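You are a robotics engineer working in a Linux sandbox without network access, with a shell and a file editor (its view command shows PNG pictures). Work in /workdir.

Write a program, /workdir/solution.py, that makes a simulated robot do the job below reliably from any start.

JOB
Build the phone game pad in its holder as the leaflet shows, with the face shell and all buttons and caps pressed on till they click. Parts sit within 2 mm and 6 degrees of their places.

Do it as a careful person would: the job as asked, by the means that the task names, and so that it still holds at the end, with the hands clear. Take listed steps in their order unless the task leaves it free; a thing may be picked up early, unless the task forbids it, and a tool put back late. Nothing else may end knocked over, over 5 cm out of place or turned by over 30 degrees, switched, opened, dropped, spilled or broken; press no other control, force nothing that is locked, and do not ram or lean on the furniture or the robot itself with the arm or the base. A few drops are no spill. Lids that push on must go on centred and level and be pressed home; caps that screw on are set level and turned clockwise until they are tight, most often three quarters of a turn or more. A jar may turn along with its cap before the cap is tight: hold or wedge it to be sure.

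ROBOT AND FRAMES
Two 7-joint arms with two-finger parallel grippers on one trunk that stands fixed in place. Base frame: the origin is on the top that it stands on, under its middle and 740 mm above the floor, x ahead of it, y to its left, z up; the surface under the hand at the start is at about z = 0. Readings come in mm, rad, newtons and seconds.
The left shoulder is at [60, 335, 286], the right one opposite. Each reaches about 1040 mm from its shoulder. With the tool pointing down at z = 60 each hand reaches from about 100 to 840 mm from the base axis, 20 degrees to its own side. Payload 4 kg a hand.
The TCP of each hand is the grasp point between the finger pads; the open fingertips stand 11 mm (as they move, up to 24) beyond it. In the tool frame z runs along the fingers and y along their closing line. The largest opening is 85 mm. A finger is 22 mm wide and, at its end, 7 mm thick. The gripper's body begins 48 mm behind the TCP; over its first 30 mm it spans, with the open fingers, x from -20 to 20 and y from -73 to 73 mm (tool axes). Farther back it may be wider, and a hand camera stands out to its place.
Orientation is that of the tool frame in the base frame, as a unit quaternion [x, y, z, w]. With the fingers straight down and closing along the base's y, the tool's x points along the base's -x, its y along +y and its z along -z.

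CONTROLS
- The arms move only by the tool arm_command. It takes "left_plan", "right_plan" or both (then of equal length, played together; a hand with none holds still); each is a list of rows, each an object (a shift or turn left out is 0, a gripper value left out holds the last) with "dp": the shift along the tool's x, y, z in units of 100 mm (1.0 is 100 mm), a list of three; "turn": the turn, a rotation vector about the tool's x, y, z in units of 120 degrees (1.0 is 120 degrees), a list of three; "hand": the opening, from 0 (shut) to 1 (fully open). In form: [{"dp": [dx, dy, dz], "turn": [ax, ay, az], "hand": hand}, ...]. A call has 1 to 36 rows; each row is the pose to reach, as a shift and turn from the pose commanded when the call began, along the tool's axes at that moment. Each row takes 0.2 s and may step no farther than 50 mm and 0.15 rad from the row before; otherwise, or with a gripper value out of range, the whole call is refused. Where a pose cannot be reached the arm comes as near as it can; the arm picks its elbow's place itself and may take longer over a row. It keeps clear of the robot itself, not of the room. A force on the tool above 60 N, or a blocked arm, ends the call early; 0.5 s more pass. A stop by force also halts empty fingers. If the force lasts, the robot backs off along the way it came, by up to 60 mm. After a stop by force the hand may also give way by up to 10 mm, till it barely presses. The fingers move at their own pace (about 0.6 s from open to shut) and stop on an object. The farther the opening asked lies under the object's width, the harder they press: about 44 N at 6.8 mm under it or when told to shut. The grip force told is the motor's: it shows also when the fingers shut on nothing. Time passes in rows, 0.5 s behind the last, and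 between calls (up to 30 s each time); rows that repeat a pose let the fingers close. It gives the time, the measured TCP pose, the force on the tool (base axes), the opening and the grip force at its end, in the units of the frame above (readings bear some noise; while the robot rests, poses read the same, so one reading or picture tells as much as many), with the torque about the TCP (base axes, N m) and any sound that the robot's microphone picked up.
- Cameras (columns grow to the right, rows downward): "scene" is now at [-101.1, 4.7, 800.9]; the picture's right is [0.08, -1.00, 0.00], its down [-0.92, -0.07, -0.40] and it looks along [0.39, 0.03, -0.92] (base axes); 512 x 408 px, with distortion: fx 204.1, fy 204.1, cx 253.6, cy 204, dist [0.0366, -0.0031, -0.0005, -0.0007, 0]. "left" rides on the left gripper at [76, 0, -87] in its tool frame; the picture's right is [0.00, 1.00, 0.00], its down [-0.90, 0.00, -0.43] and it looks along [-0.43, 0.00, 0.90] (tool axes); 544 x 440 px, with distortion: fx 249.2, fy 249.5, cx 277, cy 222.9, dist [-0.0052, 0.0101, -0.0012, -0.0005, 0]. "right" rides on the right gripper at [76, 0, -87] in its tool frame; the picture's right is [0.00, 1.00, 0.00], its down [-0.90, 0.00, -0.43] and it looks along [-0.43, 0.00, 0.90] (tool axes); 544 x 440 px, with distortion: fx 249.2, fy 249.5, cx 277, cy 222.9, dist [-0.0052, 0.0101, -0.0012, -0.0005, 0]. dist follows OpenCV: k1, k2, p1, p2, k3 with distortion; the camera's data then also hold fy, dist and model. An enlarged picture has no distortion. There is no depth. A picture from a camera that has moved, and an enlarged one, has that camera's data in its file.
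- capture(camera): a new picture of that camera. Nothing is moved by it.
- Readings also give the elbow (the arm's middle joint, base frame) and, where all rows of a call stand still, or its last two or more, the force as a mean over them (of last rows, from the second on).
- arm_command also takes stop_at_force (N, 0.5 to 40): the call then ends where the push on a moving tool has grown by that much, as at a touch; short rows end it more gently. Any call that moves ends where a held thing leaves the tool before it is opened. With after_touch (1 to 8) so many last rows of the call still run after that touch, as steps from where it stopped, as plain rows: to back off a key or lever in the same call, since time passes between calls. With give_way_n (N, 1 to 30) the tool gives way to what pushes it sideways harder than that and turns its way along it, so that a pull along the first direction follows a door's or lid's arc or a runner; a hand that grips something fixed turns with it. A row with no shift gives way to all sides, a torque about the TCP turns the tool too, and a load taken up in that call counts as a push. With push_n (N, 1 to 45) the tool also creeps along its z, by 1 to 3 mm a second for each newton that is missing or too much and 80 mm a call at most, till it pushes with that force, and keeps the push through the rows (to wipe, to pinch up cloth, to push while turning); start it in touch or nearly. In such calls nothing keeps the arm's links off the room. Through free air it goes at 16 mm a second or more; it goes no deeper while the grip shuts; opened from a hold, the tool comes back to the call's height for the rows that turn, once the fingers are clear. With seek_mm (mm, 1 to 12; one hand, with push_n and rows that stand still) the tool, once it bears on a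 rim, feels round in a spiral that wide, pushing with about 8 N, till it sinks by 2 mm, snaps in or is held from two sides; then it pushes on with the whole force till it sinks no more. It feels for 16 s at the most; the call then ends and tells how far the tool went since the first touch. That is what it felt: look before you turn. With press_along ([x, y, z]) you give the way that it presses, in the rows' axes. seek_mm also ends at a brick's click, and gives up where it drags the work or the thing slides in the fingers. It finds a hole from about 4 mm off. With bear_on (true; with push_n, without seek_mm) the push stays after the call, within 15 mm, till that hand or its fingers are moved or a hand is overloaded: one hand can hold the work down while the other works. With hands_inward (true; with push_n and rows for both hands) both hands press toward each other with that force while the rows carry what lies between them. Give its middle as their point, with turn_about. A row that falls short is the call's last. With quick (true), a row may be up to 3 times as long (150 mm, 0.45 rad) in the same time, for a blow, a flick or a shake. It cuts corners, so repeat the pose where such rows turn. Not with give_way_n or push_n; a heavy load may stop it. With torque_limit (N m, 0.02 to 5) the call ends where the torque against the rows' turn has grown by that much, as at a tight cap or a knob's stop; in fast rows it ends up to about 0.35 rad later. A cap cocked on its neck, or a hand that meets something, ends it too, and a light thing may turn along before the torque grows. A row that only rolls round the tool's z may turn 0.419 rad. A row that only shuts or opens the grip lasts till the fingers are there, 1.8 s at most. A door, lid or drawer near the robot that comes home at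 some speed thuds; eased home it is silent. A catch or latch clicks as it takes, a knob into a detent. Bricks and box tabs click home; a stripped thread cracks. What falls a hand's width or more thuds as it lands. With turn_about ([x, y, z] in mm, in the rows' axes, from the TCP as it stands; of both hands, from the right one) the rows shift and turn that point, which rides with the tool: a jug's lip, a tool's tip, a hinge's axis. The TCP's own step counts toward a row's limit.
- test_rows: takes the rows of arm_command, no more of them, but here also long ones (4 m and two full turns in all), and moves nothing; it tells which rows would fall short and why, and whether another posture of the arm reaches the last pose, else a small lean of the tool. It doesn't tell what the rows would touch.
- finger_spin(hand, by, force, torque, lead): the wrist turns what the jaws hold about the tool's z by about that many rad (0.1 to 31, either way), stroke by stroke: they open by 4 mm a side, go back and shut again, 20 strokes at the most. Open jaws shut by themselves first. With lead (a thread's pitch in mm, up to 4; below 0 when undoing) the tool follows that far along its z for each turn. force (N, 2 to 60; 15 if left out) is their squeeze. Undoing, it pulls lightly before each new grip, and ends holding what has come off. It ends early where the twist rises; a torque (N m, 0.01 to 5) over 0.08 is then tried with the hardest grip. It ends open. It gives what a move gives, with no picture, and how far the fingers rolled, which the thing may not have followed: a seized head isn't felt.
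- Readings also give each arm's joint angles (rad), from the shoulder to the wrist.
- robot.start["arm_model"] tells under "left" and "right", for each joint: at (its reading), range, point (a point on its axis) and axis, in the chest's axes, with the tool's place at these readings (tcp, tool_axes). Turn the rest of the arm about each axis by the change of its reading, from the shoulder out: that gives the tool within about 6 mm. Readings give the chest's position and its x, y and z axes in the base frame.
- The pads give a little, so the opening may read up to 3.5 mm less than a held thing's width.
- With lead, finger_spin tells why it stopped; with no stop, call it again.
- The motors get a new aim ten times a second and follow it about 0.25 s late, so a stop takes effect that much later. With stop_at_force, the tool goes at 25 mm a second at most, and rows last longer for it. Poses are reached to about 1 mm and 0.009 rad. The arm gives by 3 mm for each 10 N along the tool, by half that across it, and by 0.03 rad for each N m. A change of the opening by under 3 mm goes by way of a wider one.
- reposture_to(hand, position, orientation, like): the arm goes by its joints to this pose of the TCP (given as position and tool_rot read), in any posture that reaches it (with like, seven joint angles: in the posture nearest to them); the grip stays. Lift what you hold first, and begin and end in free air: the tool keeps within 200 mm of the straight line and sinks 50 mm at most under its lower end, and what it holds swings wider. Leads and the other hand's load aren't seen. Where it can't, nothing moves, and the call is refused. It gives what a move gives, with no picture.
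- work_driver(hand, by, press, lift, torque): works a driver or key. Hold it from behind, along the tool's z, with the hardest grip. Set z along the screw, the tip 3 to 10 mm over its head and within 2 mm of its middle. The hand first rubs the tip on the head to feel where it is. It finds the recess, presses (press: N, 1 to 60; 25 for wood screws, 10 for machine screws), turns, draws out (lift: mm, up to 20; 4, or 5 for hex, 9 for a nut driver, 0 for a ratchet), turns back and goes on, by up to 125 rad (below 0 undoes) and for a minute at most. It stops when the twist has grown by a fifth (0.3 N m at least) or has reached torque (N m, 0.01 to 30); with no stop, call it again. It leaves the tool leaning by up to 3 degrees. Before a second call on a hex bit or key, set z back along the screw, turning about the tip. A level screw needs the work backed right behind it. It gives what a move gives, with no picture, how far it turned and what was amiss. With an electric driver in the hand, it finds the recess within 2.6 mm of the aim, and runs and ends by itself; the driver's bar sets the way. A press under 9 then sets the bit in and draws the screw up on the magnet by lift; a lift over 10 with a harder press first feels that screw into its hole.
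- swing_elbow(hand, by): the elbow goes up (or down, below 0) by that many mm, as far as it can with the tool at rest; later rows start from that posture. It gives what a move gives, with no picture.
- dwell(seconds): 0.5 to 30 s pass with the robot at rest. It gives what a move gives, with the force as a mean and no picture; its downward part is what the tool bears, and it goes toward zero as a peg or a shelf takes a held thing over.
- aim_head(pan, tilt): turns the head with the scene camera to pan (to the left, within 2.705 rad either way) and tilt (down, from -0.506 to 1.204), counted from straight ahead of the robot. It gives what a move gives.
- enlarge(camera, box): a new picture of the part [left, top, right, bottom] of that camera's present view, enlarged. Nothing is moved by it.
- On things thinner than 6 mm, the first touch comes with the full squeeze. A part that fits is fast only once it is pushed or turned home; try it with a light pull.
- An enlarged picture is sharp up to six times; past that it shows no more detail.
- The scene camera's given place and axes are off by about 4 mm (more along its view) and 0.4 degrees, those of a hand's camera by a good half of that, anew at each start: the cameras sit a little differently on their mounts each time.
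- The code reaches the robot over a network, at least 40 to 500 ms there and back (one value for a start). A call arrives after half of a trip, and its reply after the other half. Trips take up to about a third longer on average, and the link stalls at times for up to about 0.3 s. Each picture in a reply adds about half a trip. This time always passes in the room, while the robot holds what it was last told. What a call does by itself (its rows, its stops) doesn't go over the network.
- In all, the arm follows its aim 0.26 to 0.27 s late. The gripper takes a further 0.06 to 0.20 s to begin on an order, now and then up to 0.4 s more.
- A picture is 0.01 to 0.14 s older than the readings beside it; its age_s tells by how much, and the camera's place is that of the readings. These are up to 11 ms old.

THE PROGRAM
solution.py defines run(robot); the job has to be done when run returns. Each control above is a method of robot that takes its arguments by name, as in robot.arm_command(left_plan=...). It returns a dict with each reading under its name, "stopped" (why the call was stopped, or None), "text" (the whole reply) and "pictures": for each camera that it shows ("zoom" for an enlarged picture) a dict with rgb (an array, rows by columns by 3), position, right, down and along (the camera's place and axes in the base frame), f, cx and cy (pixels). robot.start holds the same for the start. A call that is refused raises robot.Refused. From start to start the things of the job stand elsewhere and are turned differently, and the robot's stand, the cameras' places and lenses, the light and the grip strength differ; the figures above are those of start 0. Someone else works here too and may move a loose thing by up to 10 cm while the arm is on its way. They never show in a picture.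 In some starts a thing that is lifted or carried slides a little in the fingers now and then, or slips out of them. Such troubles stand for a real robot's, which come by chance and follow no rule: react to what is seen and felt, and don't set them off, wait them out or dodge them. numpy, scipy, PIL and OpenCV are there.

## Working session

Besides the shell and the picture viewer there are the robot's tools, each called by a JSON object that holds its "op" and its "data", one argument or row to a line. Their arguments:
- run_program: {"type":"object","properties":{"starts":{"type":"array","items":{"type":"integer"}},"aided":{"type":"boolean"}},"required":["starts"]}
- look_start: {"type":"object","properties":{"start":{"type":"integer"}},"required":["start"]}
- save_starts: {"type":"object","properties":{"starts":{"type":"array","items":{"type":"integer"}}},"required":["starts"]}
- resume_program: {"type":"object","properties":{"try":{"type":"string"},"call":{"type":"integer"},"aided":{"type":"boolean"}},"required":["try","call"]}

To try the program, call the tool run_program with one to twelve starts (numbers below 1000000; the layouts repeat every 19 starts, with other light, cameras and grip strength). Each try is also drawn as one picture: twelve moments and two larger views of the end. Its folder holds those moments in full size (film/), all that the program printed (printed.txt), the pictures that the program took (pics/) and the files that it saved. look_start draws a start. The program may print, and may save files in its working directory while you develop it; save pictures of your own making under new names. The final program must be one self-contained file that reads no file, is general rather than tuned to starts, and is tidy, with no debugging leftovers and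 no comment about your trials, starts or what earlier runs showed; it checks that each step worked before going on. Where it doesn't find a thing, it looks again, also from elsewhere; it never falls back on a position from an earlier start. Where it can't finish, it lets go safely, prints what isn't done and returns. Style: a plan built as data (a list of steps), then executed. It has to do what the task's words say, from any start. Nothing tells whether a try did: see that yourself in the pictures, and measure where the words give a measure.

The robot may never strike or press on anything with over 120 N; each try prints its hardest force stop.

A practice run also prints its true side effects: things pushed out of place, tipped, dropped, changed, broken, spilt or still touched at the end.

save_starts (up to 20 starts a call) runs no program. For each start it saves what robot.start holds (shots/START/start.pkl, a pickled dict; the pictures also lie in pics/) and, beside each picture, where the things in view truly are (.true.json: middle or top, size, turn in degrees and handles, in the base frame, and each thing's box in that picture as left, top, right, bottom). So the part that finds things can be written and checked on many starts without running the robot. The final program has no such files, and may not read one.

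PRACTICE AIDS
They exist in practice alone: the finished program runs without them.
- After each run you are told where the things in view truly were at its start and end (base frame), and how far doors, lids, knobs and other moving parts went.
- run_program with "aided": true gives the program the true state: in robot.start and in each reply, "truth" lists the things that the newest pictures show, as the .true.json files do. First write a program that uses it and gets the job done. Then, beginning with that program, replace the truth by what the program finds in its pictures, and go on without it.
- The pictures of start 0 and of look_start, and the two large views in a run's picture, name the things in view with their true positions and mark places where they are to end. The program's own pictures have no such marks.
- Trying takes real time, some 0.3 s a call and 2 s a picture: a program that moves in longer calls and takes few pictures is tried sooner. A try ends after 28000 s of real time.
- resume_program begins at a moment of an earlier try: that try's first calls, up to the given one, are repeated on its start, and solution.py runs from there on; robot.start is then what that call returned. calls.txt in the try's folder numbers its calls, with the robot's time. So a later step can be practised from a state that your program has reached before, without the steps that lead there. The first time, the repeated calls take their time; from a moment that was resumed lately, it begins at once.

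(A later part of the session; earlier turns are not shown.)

```bash
cd /workdir; sed -n 271,540p src/g_work.py; cat src/z_dev.py
```

```text
        hover, before = drawn_back(self.planner.tool_at(thing, grip)), thing.place
        log('grip', grip.arm.side, hover[:3, 3], np.degrees(yaw_of(hover)), 'opening', grip.opening, 'hold', untwist(grip.hold @ DOWN))  #D
        self.travel(grip.arm, hover)
        grip.arm.open_to(min(WIDEST, grip.width + 30) if thing.shape.large else grip.opening)
        if not self.inspect(grip.arm, thing):
            self.look_again(thing)
            return False
        tool, solids = self.planner.tool_at(thing, grip), self.planner.obstacles(grip.arm, thing)
        return (apart(before, thing.place) < 6 and abs(wrap(yaw_of(before) - yaw_of(thing.place))) < 0.3
                and self.planner.approach_room(tool, grip.width, grip.opening, solids) > 0.5)

    def pick(self, thing, grip):
        """Takes a thing that has just been measured, and lifts it."""
        arm, tool, slack = grip.arm, self.planner.tool_at(thing, grip), 1.5 * thing.astray
        self.banned.append((arm, tool))
        arm.move(drawn_back(tool, 22), width=grip.opening)
        arm.settle(drawn_back(tool, 22))
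        touched = arm.feel(tool, 4, 3)
        if not touched and norm((arm.tool - tool)[:3, 3]) > 0.9:
            touched = arm.feel(tool, 4)
        log('at grip', touched, untwist(inv(tool) @ arm.tool) * [1, 1, 1, 57, 57, 57], arm.read('ft_force'))  #D
        if norm((arm.tool - tool)[:3, 3]) > (1.4 + slack if touched else 2.5):
            raise Trouble('something is in the way of the fingers')
        arm.open_to(grip.width - 7)
        log('shut', arm.width, arm.read('finger_force'), untwist(inv(tool) @ arm.tool) * [1, 1, 1, 57, 57, 57])  #D
        if not grip.width - 3.5 < arm.width < grip.width + 1.5 + slack:
            arm.open_to(grip.opening)
            raise Trouble('the fingers did not get the %s' % thing.shape.name)
        shift = untwist(inv(arm.tool) @ thing.place @ pose(yaw=grip.turn) @ grip.hold)
        self.held = thing, grip._replace(hold=grip.hold @ pose(-shift[0], 0, -shift[2]), turn=0.0)
        self.table.loose.remove(thing)
        self.banned.pop()
        arm.move(pose(z=12) @ arm.tool, 6)
        arm.move(drawn_back(tool))

    def slid(self):
        """How far the held thing has shifted in the fingers."""
        thing, grip = self.held
        place, corners = grip.arm.tool @ inv(grip.hold), thing.shape.body.corners
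        view = grip.arm.look(carry(place, corners * 1.3))
        view.camera = grip.arm.tool @ grip.arm.mount
        seen, share = fit([view], thing.shape, place, (1, 1, 0, 0, 0, 0.03), (2, 1.2, 0.8, 0.5, 0.4))
        log('in hand', len(RECORD) - 1, untwist(inv(grip.arm.tool) @ seen @ grip.hold)[[0, 1, 5]] * [1, 1, 57], 'share', share, 'width', grip.arm.width)  #D
        RECORD[-1] = RECORD[-1][:5] + (view.camera,) + RECORD[-1][6:] + (thing.shape.name, place)  #D
        return norm(carry(seen, corners) - carry(place, corners)).max() if share > 0.45 else np.inf

    def let_go(self, spare):
        thing, grip = self.held
        self.held = None
        grip.arm.open_to(grip.width + spare)

    def set_down(self, step):
        """Sets the held thing down on a free part of the mat."""
        thing, grip = self.held
        arm, place = grip.arm, self.planner.free_place(thing, grip, step)
        tool = off_table(place @ grip.hold, grip.width)
        log('set down', place[:3, 3], 'tilt', np.degrees(tilt_of(place)), 'lean', 180 - np.degrees(tilt_of(tool)), 'fall', (tool - place @ grip.hold)[2, 3])  #D
        self.travel(arm, above(tool))
        arm.move(pose(z=14) @ tool)
        arm.feel(pose(z=-6) @ tool, 2.5, 1.2)
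        log('on mat', (arm.tool - tool)[:3, 3], arm.read('ft_force'))  #D
        middle = carry(arm.tool @ inv(grip.hold), thing.shape.middle)
        self.let_go(8)
        self.table.loose.append(Thing(thing.shape, pose(*middle[:2], 0, yaw_of(place)), doubtful=thing.astray))
        arm.move(drawn_back(arm.tool, 10), 5)
        arm.move(above(tool))

    def rescue(self, thing, step):
        """Takes a thing that is astray and stands it on the mat, or turns it toward that."""
        grip = self.planner.stray_grip(thing, self.banned)
        if not grip:
            self.banned = []
            raise Trouble('no hand can get at the fallen %s' % thing.shape.name)
        log('stray grip', grip.arm.side, self.planner.tool_at(thing, grip)[:3, 3], 'width', grip.width, grip.opening, 'lean', 180 - np.degrees(tilt_of(thing.place @ grip.hold)))  #D
        self.travel(grip.arm, drawn_back(self.planner.tool_at(thing, grip)))
        self.pick(thing, grip)
        self.set_down(step)

    def insert(self, step):
        """Puts the held thing in its seat and lets go of it."""
        def proud():
            return (arm.tool - tool)[2, 3] > step.let_go + max(1.3, 0.25 * step.depth)

        def lean_on():
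            arm.move(drawn_back(arm.tool, -2.5), 1)
            log('leant', untwist(inv(tool) @ arm.tool) * [1, 1, 1, 57, 57, 57], arm.read('ft_force'))  #D

        thing, grip = self.held
        arm, seat = grip.arm, self.table.seat(step)
        tool = arm.holder @ seat @ grip.hold
        tool = pose(*getattr(self, 'test', (0, 0))) @ tool  #D
        self.travel(arm, drawn_back(tool, 40))
        if self.slid() > 2:
            raise Trouble('the %s has slid in the fingers' % thing.shape.name)
        deep = thing.shape.tip + fingertip(grip.width) - grip.hold[2, 3]
        arm.settle(drawn_back(tool, step.depth + 4))
        log('over seat', untwist(inv(tool) @ arm.tool) * [1, 1, 1, 57, 57, 57])  #D
        self.rig.sounds = []
        touched = arm.feel(drawn_back(tool, step.let_go + deep if step.let_go else -4), 8, 1.5)
        log('in seat', touched, untwist(inv(tool) @ arm.tool) * [1, 1, 1, 57, 57, 57], arm.read('ft_force'), 'deep', deep)  #D
        for remedy in (lean_on, arm.seek, lean_on):
            if proud():
                remedy()
        if proud():
            raise Trouble('the %s does not go in' % thing.shape.name)
        if apart(arm.tool, tool) > 0.7 and not step.press:
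            arm.aim = arm.tool
            arm.settle(pose(z=(arm.tool - tool)[2, 3]) @ tool, 0.5)
            log('centred', untwist(inv(tool) @ arm.tool) * [1, 1, 1, 57, 57, 57], arm.read('ft_force'))  #D
        self.table.built[step] = seat
        self.let_go(3.5)
        arm.move(drawn_back(arm.tool, 10), 5)
        arm.move(drawn_back(tool, 40))

    def press(self, arm, step):
        """Presses a part with the shut fingers; tells whether it has clicked."""
        def clicked():
            return self.rig.sounds.count('snap') > self.rig.sounds.count('pop')

        top = arm.holder @ self.table.built[step] @ pose(z=step.shape.height + fingertip(0))
        top = pose(*top[:3, 3], yaw_of(arm.tool)) @ DOWN
        arm.open_to(0)
        arm.settle(drawn_back(top, 10), 0.6)
        for force in (step.press, 2 * step.press):
            arm.feel(top @ pose(z=0.4 * force + 2), force, 1)
            log('press', force, untwist(inv(top) @ arm.tool)[:3], arm.read('ft_force'))  #D
            if clicked() or (arm.tool - top)[2, 3] > 4.5:
                break
        arm.move(drawn_back(top, 40))
        return clicked()

    def sits(self, arm, step):
        """Looks whether a step's part is in its place."""
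        shape, place = step.shape, arm.holder @ self.table.built[step]
        view = arm.look(carry(place, shape.body.corners * (1 + 14 / shape.radius)))
        seen, share = fit([view], shape, place, UPRIGHT, (2, 1.2, 0.8, 0.5, 0.4))
        log('placed', len(RECORD) - 1, untwist(inv(place) @ seen)[[0, 1, 5]] * [1, 1, 57], share)  #D
        RECORD[-1] += (shape.name, place)  #D
        good = share > 0.5 and apart(seen, place) < 1.9 and abs(wrap(yaw_of(seen) - yaw_of(place))) < 0.09
        if good and shape.large:
            self.table.built[step] = inv(arm.holder) @ seen
        return good

    def take_back(self, step):
        """Counts a step as not done, and finds out how its part lies."""
        seat = self.table.holder @ self.table.built.pop(step)
        self.track(step.shape, carry(seat, step.shape.middle), near=True)

    def review(self):
        """Looks whether the parts that lie open and loose on the pad are still in their places."""
        for step in list(self.table.built)[::-1]:
            if step.press or step.shape.large:
                break
            point = (self.table.holder @ self.table.built[step])[:3, 3]
            for arm in sorted(self.rig.arms, key=lambda a: norm(point[:2] - a.base)):
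                tool = self.planner.viewpoint(arm, point, 90, arm.bearing(point) + np.array([0, 1, -1]))
                if tool is not None:
                    self.travel(arm, tool)
                    arm.open_to(WIDEST)
                    if not self.sits(arm, step):
                        return self.take_back(step)
                    break
        self.shaken = False

    def fit_in(self, step):
        """Puts the held thing in its seat, presses it on if it has to click, and checks it."""
        arm = self.held[1].arm
        self.insert(step)
        clicked = not step.press or self.press(arm, step)
        arm.open_to(WIDEST if step.shape.large else 40)
        if not (self.sits(arm, step) or step.press) or not clicked:
            print('TAKE BACK', clicked)  #D
            self.take_back(step)

    def advance(self):
        """Does the next thing that brings the plan on."""
        table, pending = self.table, self.table.pending()
        things = self.find(pending[0].shape)
        for thing, step in product(table.loose, pending):
            if thing.astray and thing.shape is step.shape:
                return self.rescue(thing, step)
        for thing in things:
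            if thing.doubtful:
                table.loose.remove(thing)
                seen = self.examine(thing.shape, carry(thing.place, thing.shape.middle))
                return table.loose.append(seen or Thing(thing.shape, thing.place))
        if self.shaken:
            return self.review()
        thing, grip, direct = self.choose(things, pending[0])
        if self.approach(thing, grip):
            self.pick(thing, grip)
            (self.fit_in if direct else self.set_down)(pending[0])

    def recover(self, trouble):
        """Gets the hands free and clear after something went wrong, and finds out how things lie."""
        thing, grip = self.held or (None, None)
        if thing and isinstance(trouble, Slip):
            log('SLIP at', grip.arm.tool[:3, 3], self.rig.readings['clock'])  #D
            self.let_go(10)
        for arm in self.rig.arms:
            if arm.tool[2, 3] < 95:
                arm.move(pose(z=95 - arm.tool[2, 3]) @ arm.tool, 8)
        if self.held:
            self.set_down(next(step for step in self.table.pending() if step.shape is thing.shape))
        elif thing:
            self.shaken |= apart(grip.arm.tool, self.table.holder) < 130 + thing.shape.radius
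            self.track(thing.shape, grip.arm.tool[:3, 3])
        else:
            for stray in [t for t in self.table.loose if t.astray]:
                self.table.loose.remove(stray)
                self.track(stray.shape, carry(stray.place, stray.shape.middle), near=True)
            self.survey()

    def work(self):
        """Does the steps of the plan in their order."""
        tries, trouble = Counter(), None
        while self.table.pending():
            step = self.table.pending()[0]
            self.checkpoint(step, tries)  #D
            tries[step] += 1
            if tries[step] > 25:
                raise trouble or Trouble('the %s does not come to its place' % step.shape.name)
            try:
                if trouble:
                    self.recover(trouble)
                    trouble = None
                self.advance()
            except Trouble as error:
                trouble = error
                print('TROUBLE', error)  #D

    def checkpoint(self, step, tries):  #D
        if not tries[step]:  #D
            import state  #D
            state.save(globals(), self, PLAN.index(step))  #D
            print('---', PLAN.index(step), step.shape.name, self.rig.readings['clock'], 'call', self.rig.calls)  #D

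    def finish(self):
        """Sets down what is still held and takes the hands clear."""
        self.rig.deadline = self.rig.readings['clock'] + 200
        if self.held:
            try:
                self.recover(None)
            except Trouble:
                if self.held:
                    arm = self.held[1].arm
                    arm.feel(pose(z=-arm.tool[2, 3]) @ arm.tool, 3, 5)
                    self.let_go(10)
                    arm.move(drawn_back(arm.tool))
        for arm in self.rig.arms:
            self.park(arm)


def run(robot):
    worker = Worker(Rig(robot))
    for stage in (lambda: (worker.set_up(), worker.work()), worker.finish):
        try:
            stage()
        except (Trouble, Overdue) as trouble:
            print('Stopped:', trouble)
    left = worker.table.pending() if worker.table else PLAN
    print('Not done: ' + ', '.join(step.shape.name for step in left) if left else 'The game pad is built.')


def run(robot):
    import sys, pickle, traceback
    sys.path.insert(0, '/workdir/dev')
    import state
    try:
        if robot.start['clock'] > 0:
            worker, first = state.load(globals(), robot)
            KEYS.update(robot.start)
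            worker.rig.readings.update(robot.start)
        else:
            worker, first = Worker(Rig(robot)), 0
            worker.set_up()
        if 'experiment' in globals() and experiment(worker, first):
            return
        try:
            worker.work()
        except (Trouble, Overdue) as e:
            print('STOPPED', e)
        worker.finish()
        print('DONE', worker.rig.readings['clock'], [s.shape.name for s in worker.table.pending()])
    except Exception:
        print('CRASH', traceback.format_exc()[-1500:])
    finally:
        pickle.dump(RECORD, open('record.pkl', 'wb'))
        print('.' * 1500)
```

```bash
cd /workdir; ls runs | awk -F_ '{print $1}' | uniq -c | tr '\n' ' '; echo; for f in runs/01[5-9]_*/printed.txt runs/02*/printed.txt; do grep -a -B4 'SLIP at' $f | grep -a -E 'stopped|SLIP at|in hand|shut|over seat|FORCED' | cut -c1-110 | tr '\n' '|' | sed "s#|  *SLIP at\([^|]*\)|#| AT \1\n#g" | sed "s#^#$(dirname $f | cut -c6-) #" ; done | cut -c1-260 | head -70; cat tmp/exp_slip.py
```

```text
      1 002       1 004       1 005       1 006      10 007       9 008       1 009       1 010       1 011       2 012       1 013       1 014       6 015       6 016       6 017      12 018      12 019       4 020       2 021 
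015_start21   shut 24.90 19.3 [-0.24 -0.05 -0.3   0.11 -0.02 -0.16]|  in hand 89 [ 0.25 -0.03  0.13] share 1.00 width 24.90|  >> stopped stopped in row 3 (left hand): the held thing left the tool; the commanded pose is now the measure| AT  [204.6  98.2  99.3] 
017_start20   in hand 16 [-1.67 -0.25  0.25] share 0.21 width 53.30|  >> stopped stopped in row 1 (right hand): the held thing left the tool; the commanded pose is now the measur| AT  [251.5  36.7  73.2] 190.90
017_start21   >> stopped stopped (left hand): the held thing left the tool; the commanded pose is now the measured one| AT  [303.2  53.9  93.9] 156.90
017_start25   shut 55.00 21.2 [-0.43  0.05 -0.3  -0.15  0.2  -0.1 ]|  >> stopped stopped in row 1 (left hand): the held thing left the tool; the commanded pose is now the measure| AT  [425.9 130.1  42.5] 312.20
018_start27   shut 60.00 13.7 [ 0.26  0.46  0.09 -0.25 -0.03  0.  ]|  >> stopped stopped (right hand): the held thing left the tool; the commanded pose is now the measured one| AT  [246.8  90.3  73.3] 176.30
018_start36   shut 60.00 34.2 [ 0.19 -0.21 -0.11 -0.25  0.02  0.1 ]| AT  [264.5 206.1  87.1] 131.40
018_start40   shut 60.10 39.0 [ 0.01  0.25 -0.81 -0.33  0.09  0.04]| AT  [315.1 124.8  73.9] 134.60
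018_start43   shut 12.00 20.6 [-0.52  0.29  0.7   0.    0.32 -0.19]| AT  [380.7 368.8  89.8] 355.70
018_start44   shut 59.80 17.6 [ 0.06  1.16  0.29 -0.02 -0.11  0.06]| AT  [236.8 131.8  85.5] 135.80
018_start45   shut 28.00 18.7 [-0.4  -0.3  -1.67 -0.16  0.02 -0.01]| AT  [376.9  38.6  86.5] 196.00
018_start50   shut 11.90 39.7 [ 0.47  0.36  0.2   0.09 -0.07  0.14]| AT  [304.   96.5  81.9] 313.10
018_start51   shut 12.20 43.7 [ 1.05  0.59  0.4  -0.17  0.15 -0.04]| AT  [293.6 -14.8  82.1] 367.10
018_start53   shut 27.80 24.4 [ 0.55  0.38 -0.37 -0.26 -0.44  0.06]| AT  [471.5  17.   91. ] 160.40
018_start58   shut 11.80 25.1 [ 0.22 -0.45 -1.4   0.22 -0.06 -0.03]| AT  [245.8 356.   92.4] 261.80
018_start66   shut 12.10 13.4 [ 0.32  0.58 -0.4  -0.08 -0.08  0.27]| AT  [ 290.3 -114.8   82.9] 211.70
018_start73   shut 60.10 22.2 [-0.47 -0.03 -0.51 -0.06  0.1  -0.11]|  >> stopped stopped (right hand): the held thing left the tool; the commanded pose is now the measured one| AT  [395.  247.3  86.3] 220.80
019_start27   shut 12.00 15.2 [-0.6  -0.05 -0.9   0.06  0.15 -0.14]|  >> stopped stopped in row 3 (left hand): the held thing left the tool; the commanded pose is now the measure| AT  [330.  489.3  92.3] 234.50
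019_start27   shut 11.80 15.7 [-0.45  0.83 -0.1   0.    0.   -0.14]| AT  [328.6 257.8  88.7] 324.60
019_start27   shut 54.80 13.0 [-0.75  0.3  -0.9  -0.09  0.07 -0.12]|  >> stopped stopped (left hand): the held thing left the tool; the commanded pose is now the measured one| AT  [405.5 316.   94.3] 441.10
019_start36   shut 60.10 34.4 [ 0.29 -0.03 -0.71 -0.35  0.08 -0.21]| AT  [271.2 194.1  87.2] 118.00
019_start36   shut 55.00 34.1 [ 0.17 -0.21 -0.3  -0.17  0.15  0.29]| AT  [371.3  95.5  88.9] 404.30
019_start40   shut 60.00 39.2 [ 0.07  0.32  0.29 -0.22  0.06  0.22]| AT  [315.1 125.2  73. ] 127.00
019_start40   shut 12.20 26.4 [-0.07  0.48 -0.2  -0.04  0.32  0.06]|  >> stopped stopped (right hand): the held thing left the tool; the commanded pose is now the measured one| AT  [254.6 216.9  88.7] 405.30
019_start40   shut 11.90 26.3 [ 0.16 -0.53 -0.2   0.16  0.04  0.06]|  in hand 43 [0.62 0.13 0.15] share 0.90 width 11.90|  >> stopped stopped in row 2 (right hand): the held thing left the tool; the commanded pose is now the measur| AT  [301.1  93.5  49.5] 493
019_start40   shut 54.80 38.9 [ 0.19  0.14  0.1   0.16 -0.32 -0.04]| AT  [296.8 140.8  83.4] 710.90
019_start40   shut 54.90 38.0 [-0.17 -0.1  -0.66 -0.08 -0.08 -0.24]|  >> stopped stopped (left hand): the held thing left the tool; the commanded pose is now the measured one| AT  [301.5 128.3 109. ] 836.60
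019_start43   shut 28.10 20.7 [ 0.66 -0.01 -0.27  0.   -0.11 -0.08]|  >> stopped stopped (right hand): the held thing left the tool; the commanded pose is now the measured one| AT  [278.5 133.4  85.2] 278.90
019_start43   shut 12.20 20.5 [-0.29 -0.31 -0.8   0.08 -0.24 -0.  ]| AT  [381.  368.3  90.2] 668.90
019_start43   shut 16.00 18.9 [ 0.28  0.38 -0.1  -0.41 -0.05  0.16]| AT  [398.7 -75.7  94.2] 1032.70
019_start43   shut 6.20 30.2 [ 0.03  0.78  0.    0.24 -0.34 -0.  ]| AT  [317.7  66.1 102.5] 1279.90
019_start44   shut 60.00 16.8 [-1.12 -0.53  0.69 -0.06  0.36 -0.05]| AT  [237.9 133.7  86.3] 123.30
019_start44   shut 28.20 20.1 [-0.29 -0.89 -0.27 -0.21 -0.09 -0.09]|  >> stopped stopped (left hand): the held thing left the tool; the commanded pose is now the measured one| AT  [317.5 -33.9  82.1] 320.90
019_start44   in hand 37 [-0.96 -0.89  2.02] share 0.35 width 20.30|  >> stopped stopped in row 1 (left hand): the held thing left the tool; the commanded pose is now the measure| AT  [301.8 -61.3  81. ] 477.40
019_start44   shut 55.30 17.4 [-0.41  0.59  0.2   0.1  -0.05  0.2 ]| AT  [296.3 -56.   82.8] 765.40
019_start44   shut 53.10 14.1 [ 0.08  0.26 -0.98  0.08 -0.24  0.03]|  >> stopped stopped in row 3 (right hand): the held thing left the tool; the commanded pose is now the measur| AT  [300.3 -10.4 110.4] 925.00
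019_start44   shut 54.50 17.1 [-0.39  0.47 -0.3   0.04  0.32 -0.02]|  >> stopped stopped in row 1 (right hand): the held thing left the tool; the commanded pose is now the measur| AT  [182.9 185.2  33.1] 1314.90
019_start45   shut 28.00 18.8 [-0.41  0.5  -1.17  0.34  0.12  0.08]| AT  [376.3  37.8  85.3] 189.10
019_start45   shut 31.40 13.5 [ 0.09  0.28 -0.14 -0.44  0.12  0.02]| AT  [300.3 136.3  90.8] 650.00
019_start45   shut 32.30 15.9 [ 0.37 -0.51 -0.75 -0.31 -0.16  0.07]|  >> stopped stopped (left hand): the held thing left the tool; the commanded pose is now the measured one| AT  [  69.6 -109.4  117.9] 996.60
019_start45   shut 31.90 15.4 [-0.17 -0.53  0.15 -0.    0.41 -0.18]|  >> stopped stopped in row 3 (right hand): the held thing left the tool; the commanded pose is now the measur| AT  [ 180.8 -178.4   79.3] 1515.90
019_start45   shut 59.90 18.7 [-0.14 -0.21 -1.51 -0.1  -0.23  0.05]| AT  [327.9  -8.8  87.7] 2016.50
019_start45   shut 10.10 17.9 [ 0.98 -0.51 -0.4  -0.08 -0.24 -0.06]| AT  [289.2   8.9 100.4] 2575.90
019_start45   >> stopped stopped (right hand): the held thing left the tool; the commanded pose is now the measured one| AT  [299.1  54.  103.5] 2700.50
019_start50   shut 12.20 24.4 [ 1.1  -0.41  0.3   0.16  0.01 -0.28]|  >> stopped stopped (left hand): the held thing left the tool; the commanded pose is now the measured one| AT  [304.4  98.1  82.2] 234.80
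019_start51   shut 12.10 43.4 [ 0.39  0.35  0.1  -0.1  -0.06 -0.04]|  >> stopped stopped (left hand): the held thing left the tool; the commanded pose is now the measured one| AT  [307.8  86.7  81.9] 311.00
019_start51   shut 11.90 43.5 [-0.16 -0.13 -0.5   0.32  0.03 -0.28]| AT  [294.7 -15.1  83.2] 583.60
019_start51   shut 31.50 28.8 [ 1.64 -0.37 -0.04 -0.09 -0.21  0.13]|  >> stopped stopped (left hand): the held thing left the tool; the commanded pose is now the measured one| AT  [362.6  60.6  90.8] 900.80
019_start51   shut 15.90 26.4 [-0.4   0.6   0.3  -0.22 -0.14 -0.11]| AT  [405.9 341.8  94.3] 1437.30
019_start51   shut 6.60 43.4 [ 0.61  0.1  -1.2   0.15 -0.31 -0.  ]| AT  [ 138.8 -244.1   94.9] 1690.50
019_start53   shut 28.00 24.4 [-0.27  0.28  0.33 -0.02 -0.23 -0.  ]| AT  [471.6  16.3  90.4] 165.60
019_start53   shut 31.10 16.6 [-0.18  0.26 -0.04  0.08 -0.14 -0.2 ]| AT  [351.5  77.3  93.6] 425.90
019_start53   shut 60.10 24.5 [-0.83  0.08 -1.11 -0.02  0.25  0.27]| AT  [ 165.7 -209.6   89.1] 674.00
019_start53   shut 9.80 24.0 [ 0.79  0.28  0.1  -0.    0.23 -0.11]| AT  [ 316.1 -121.3  103.2] 1007.10
019_start53   shut 24.80 20.8 [ 0.09  0.73  0.2  -0.03  0.11 -0.11]| AT  [355.2  -0.9 102.1] 1373.30
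019_start58   shut 12.00 24.9 [-0.11 -0.64  0.    0.22 -0.06  0.03]| AT  [245.5 357.4  92.6] 263.30
019_start58   shut 31.00 20.5 [ 0.17  0.02  0.16  0.44 -0.17 -0.18]| AT  [452.8 442.  101.1] 768.00
019_start66   shut 11.90 13.2 [-0.14  0.29  0.    0.    0.   -0.21]| AT  [ 289.3 -114.8   82.6] 206.60
019_start73   shut 27.70 22.0 [-0.3  -0.06  1.03  0.11 -0.02  0.1 ]| AT  [295.4 664.1  92.3] 344.10


def experiment(w, first):
    """Lets go of some parts on purpose, so that the recovery can be tried."""
    import os
    n = int(os.getcwd().split('start')[-1])
    rng = np.random.default_rng(n)
    chosen = set(range(n % 4, 20, 4))
    pick, candidates = Worker.pick, Scout.candidates
    def dropping(self, thing, grip):
        pick(self, thing, grip)
        step = self.table.pending()[0]
        k = PLAN.index(step)
        if k not in chosen or thing.shape is not step.shape:
            return
        chosen.remove(k)
        grip = self.held[1]; arm = grip.arm
        phase = rng.choice(['lift', 'mid', 'seat'], p=[0.35, 0.35, 0.3])
        seat = drawn_back(arm.holder @ self.table.seat(step) @ grip.hold, 40)
        target = {'lift': arm.tool, 'mid': between(arm.tool, seat, rng.uniform(0.3, 0.8)), 'seat': pose(*rng.uniform(-15, 15, 2)) @ seat}[phase]
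        a = rng.uniform(0, 6.28); amount = 0.1 if thing.shape.large else 0.4
        try:
            self.travel(arm, target @ twist([0, 0, 0, amount * np.cos(a), amount * np.sin(a), 0]))
        except Refusal:
            phase = 'lift*'
        print('=== DROP', k, thing.shape.name, phase, self.rig.readings['clock'])
        arm.open_to(grip.width + 14)
        raise Slip('dropped on purpose')
    def with_truth(self, shape, point, reach):
        found = candidates(self, shape, point, reach)
        arm = max(self.rig.arms, key=lambda a: np.abs(a.joints - a.parked).max())
        name = 'play button' if shape in (TEAL, PURPLE, YELLOW, PINK) else shape.name
        truth = [t for t in self.rig.readings.get('truth', []) if name in t['name']]
        if found and truth:
            t = min(truth, key=lambda t: norm(np.array(t['centre']) - carry(found[0][0], shape.middle)))
            log('   truth', t['centre'], 'tilt', t.get('tilt'))
        return found
    Worker.pick, Scout.candidates = dropping, with_truth
```

```bash
cd /workdir; cat dev/ed.py; echo ------; cat dev/t_dry.py; echo ------; cat dev/t_stray.py; echo -----; cat dev/t_flow.py | head -120
```

```text
def sub(f,a,b,n=None):
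    s=open('/workdir/src/'+f).read(); assert a in s,(f,a); assert n or s.count(a)==1,(f,a,s.count(a)); open('/workdir/src/'+f,'w').write(s.replace(a,b))
------
from fake import *
import core,time
SH={s.name:s for s in INV}
def make(i,verbose=False):
    mat,tall,holder,stands,loose,unseen=pickle.load(open(f'data/world{i}.pkl','rb'))
    W=Worker(Rig(Fake(i))); T=Table.__new__(Table); T.mat,T.tall,T.holder,T.stands,T.unseen=mat,tall,holder,stands,unseen; T.built={};T.mistaken=[];T.upset=set()
    T.loose=[Thing(SH[n],P) for n,P in loose]; W.table=T; W.planner=Planner(W.rig,T); rig=W.rig; W.clock=clock=[0]
    def swing(a,q,t):
        clock[0]+=np.abs(q-a.joints).max()/.4+1; rig.readings[a.side+'_joint angles']=q; setp(a,t)
    def setp(a,t): a.aim=t; rig.readings[a.side+'_position']=t[:3,3]; rig.readings[a.side+'_tool_rot']=Rotation.from_matrix(t[:3,:3]).as_quat()
    def send(a,poses,width=None,**k):
        clock[0]+=.2*len(poses)+.7; q=a.posture(poses[-1]); 
        if q is not None: rig.readings[a.side+'_joint angles']=q
        setp(a,poses[-1])
        if width is not None: rig.readings[a.side+'_grip_width']=width+(7 if W.held is None and getattr(W,'closing',0) else 0)
    Arm.swing=swing; Arm.send=send; W.inspect=lambda a,t:True; W.slid=lambda:0; W.sits=lambda a,s:True; W.press=lambda a,s:True
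    op=W.pick
    def pick(t,g):
        W.closing=1; op(t,g); W.closing=0
    W.pick=pick
    core.log=(lambda *w:print(*w) if w[0] in('grip','set down','stray grip') else 0) if verbose else (lambda *w:None)
    for a in rig.arms: a.holder=holder
    for a in rig.arms:
        a.parked=W.planner.waiting_posture(a); swing(a,a.parked,a.forward(a.parked)[0])
    return W
def dry(i,verbose=False):
    W=make(i,verbose); T=W.table; ev=[]; ch=W.choose
    def choose(th,step):
        t,g,d=ch(th,step); tilt=np.degrees(np.arccos(-g.hold[2,2]))
        ev.append(g.arm.side[0].upper()+('' if d else '*%s(t%d)'%(t.shape.name[:5],tilt))+('' if g.opening-g.width>9 else '!')); return t,g,d
    W.choose=choose; t0=time.time()
    while T.pending():
        st=T.pending()[0]
        try: W.advance()
        except Trouble as e: ev.append('[FAIL %s: %s]'%(st.shape.name,e)); W.held=None; T.built[st]=T.seat(st)
    print(i,'sim %d s cpu %d s'%(W.clock[0],time.time()-t0),' '.join(ev),flush=True)
if __name__=='__main__':
    v='-v' in sys.argv
    for i in [int(a) for a in sys.argv[1:] if a!='-v']: dry(i,v)
------
from t_dry import *
rng=np.random.default_rng(0)
for i in map(int,sys.argv[1:]):
    for shape,turn,tilt in ((TEAL,0,90),(BAR,PI/2,90),(CAP,0,63),(CAP,0,90),(CAP,0,180),(CROSS,PI/4,55),(CROSS,0,180),(STICK,0,90),(MOTOR,0,90),(HOME,PI/2,180),(HOME,PI/2,90),(BATTERY,0,180),(RUBBER,0,180),(RUBBER,0,90),(FACE,0,8),(BOARD,PI/2,14)):
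        W=make(i,False); T=W.table; t=next(t for t in T.loose if t.shape is shape); T.loose.remove(t)
        if shape.rest: T.stands=[]
        P=pose(*t.place[:2,3],0,yaw_of(t.place) if shape.large else rng.uniform(0,6.28))@pose(yaw=-turn)@lean(np.radians(tilt))@pose(yaw=turn)
        t=T.thing_at(shape,pose(z=-carry(P,shape.points)[:,2].min())@P); T.loose.append(t); t0=time.time()
        out=[]; core.log=lambda *w: out.append(w) if w[0] in('set down','stray grip') else 0
        try: W.rescue(t,next(s for s in PLAN if s.shape is shape))
        except Trouble as e: out.append(('FAIL',e))
        print(i,shape.name[:8],tilt,*[np.round(x,0) if isinstance(x,(float,np.ndarray)) else x for w in out for x in w],'cpu %.1f'%(time.time()-t0),'sim %d'%W.clock[0])
-----
"""runs the recovery code with saved views, to catch plain errors"""
import sys; sys.path.insert(0,'/workdir/dev')
import t_case
from t_dry import *
core.RECORD+=[()]*5
C={c['id']:c for c in t_case.cases('017')}
for wide,close in (('017_21:4','017_21:5'),('017_23:15','017_23:15'),('017_23:13','017_23:14')):
    W=make(2,True); T=W.table; c=C[wide]; shape=SH[c['shape']]; T.holder=c['holder']
    for a in W.rig.arms: a.holder=T.holder
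    core.log=lambda *w: print(*w) if w[0] in ('candidate','stray grip','set down') else 0
    for st in PLAN:
        if st.shape is shape: break
        T.built[st]=T.seat(st); T.loose.remove(next(t for t in T.loose if t.shape is st.shape))
    t=next(t for t in T.loose if t.shape is shape); g=W.planner.any_grip(t,[]); W.pick(t,g)
    W.views_round=lambda s,p,r: t_case.views_of(C[wide if r>100 else close])
    q=W.held[1].arm; q.send([pose(*c['point'][:2],90)@DOWN])
    W.recover(Slip('x')); print([ (t.shape.name,t.astray) for t in T.loose if t.shape is shape])
    for _ in range(3):
        try: W.advance()
        except Trouble as e: print('trouble',e)
        print('  ->',[(t.shape.name,t.astray,t.doubtful) for t in T.loose if t.shape is shape],len(T.built),W.shaken)
```

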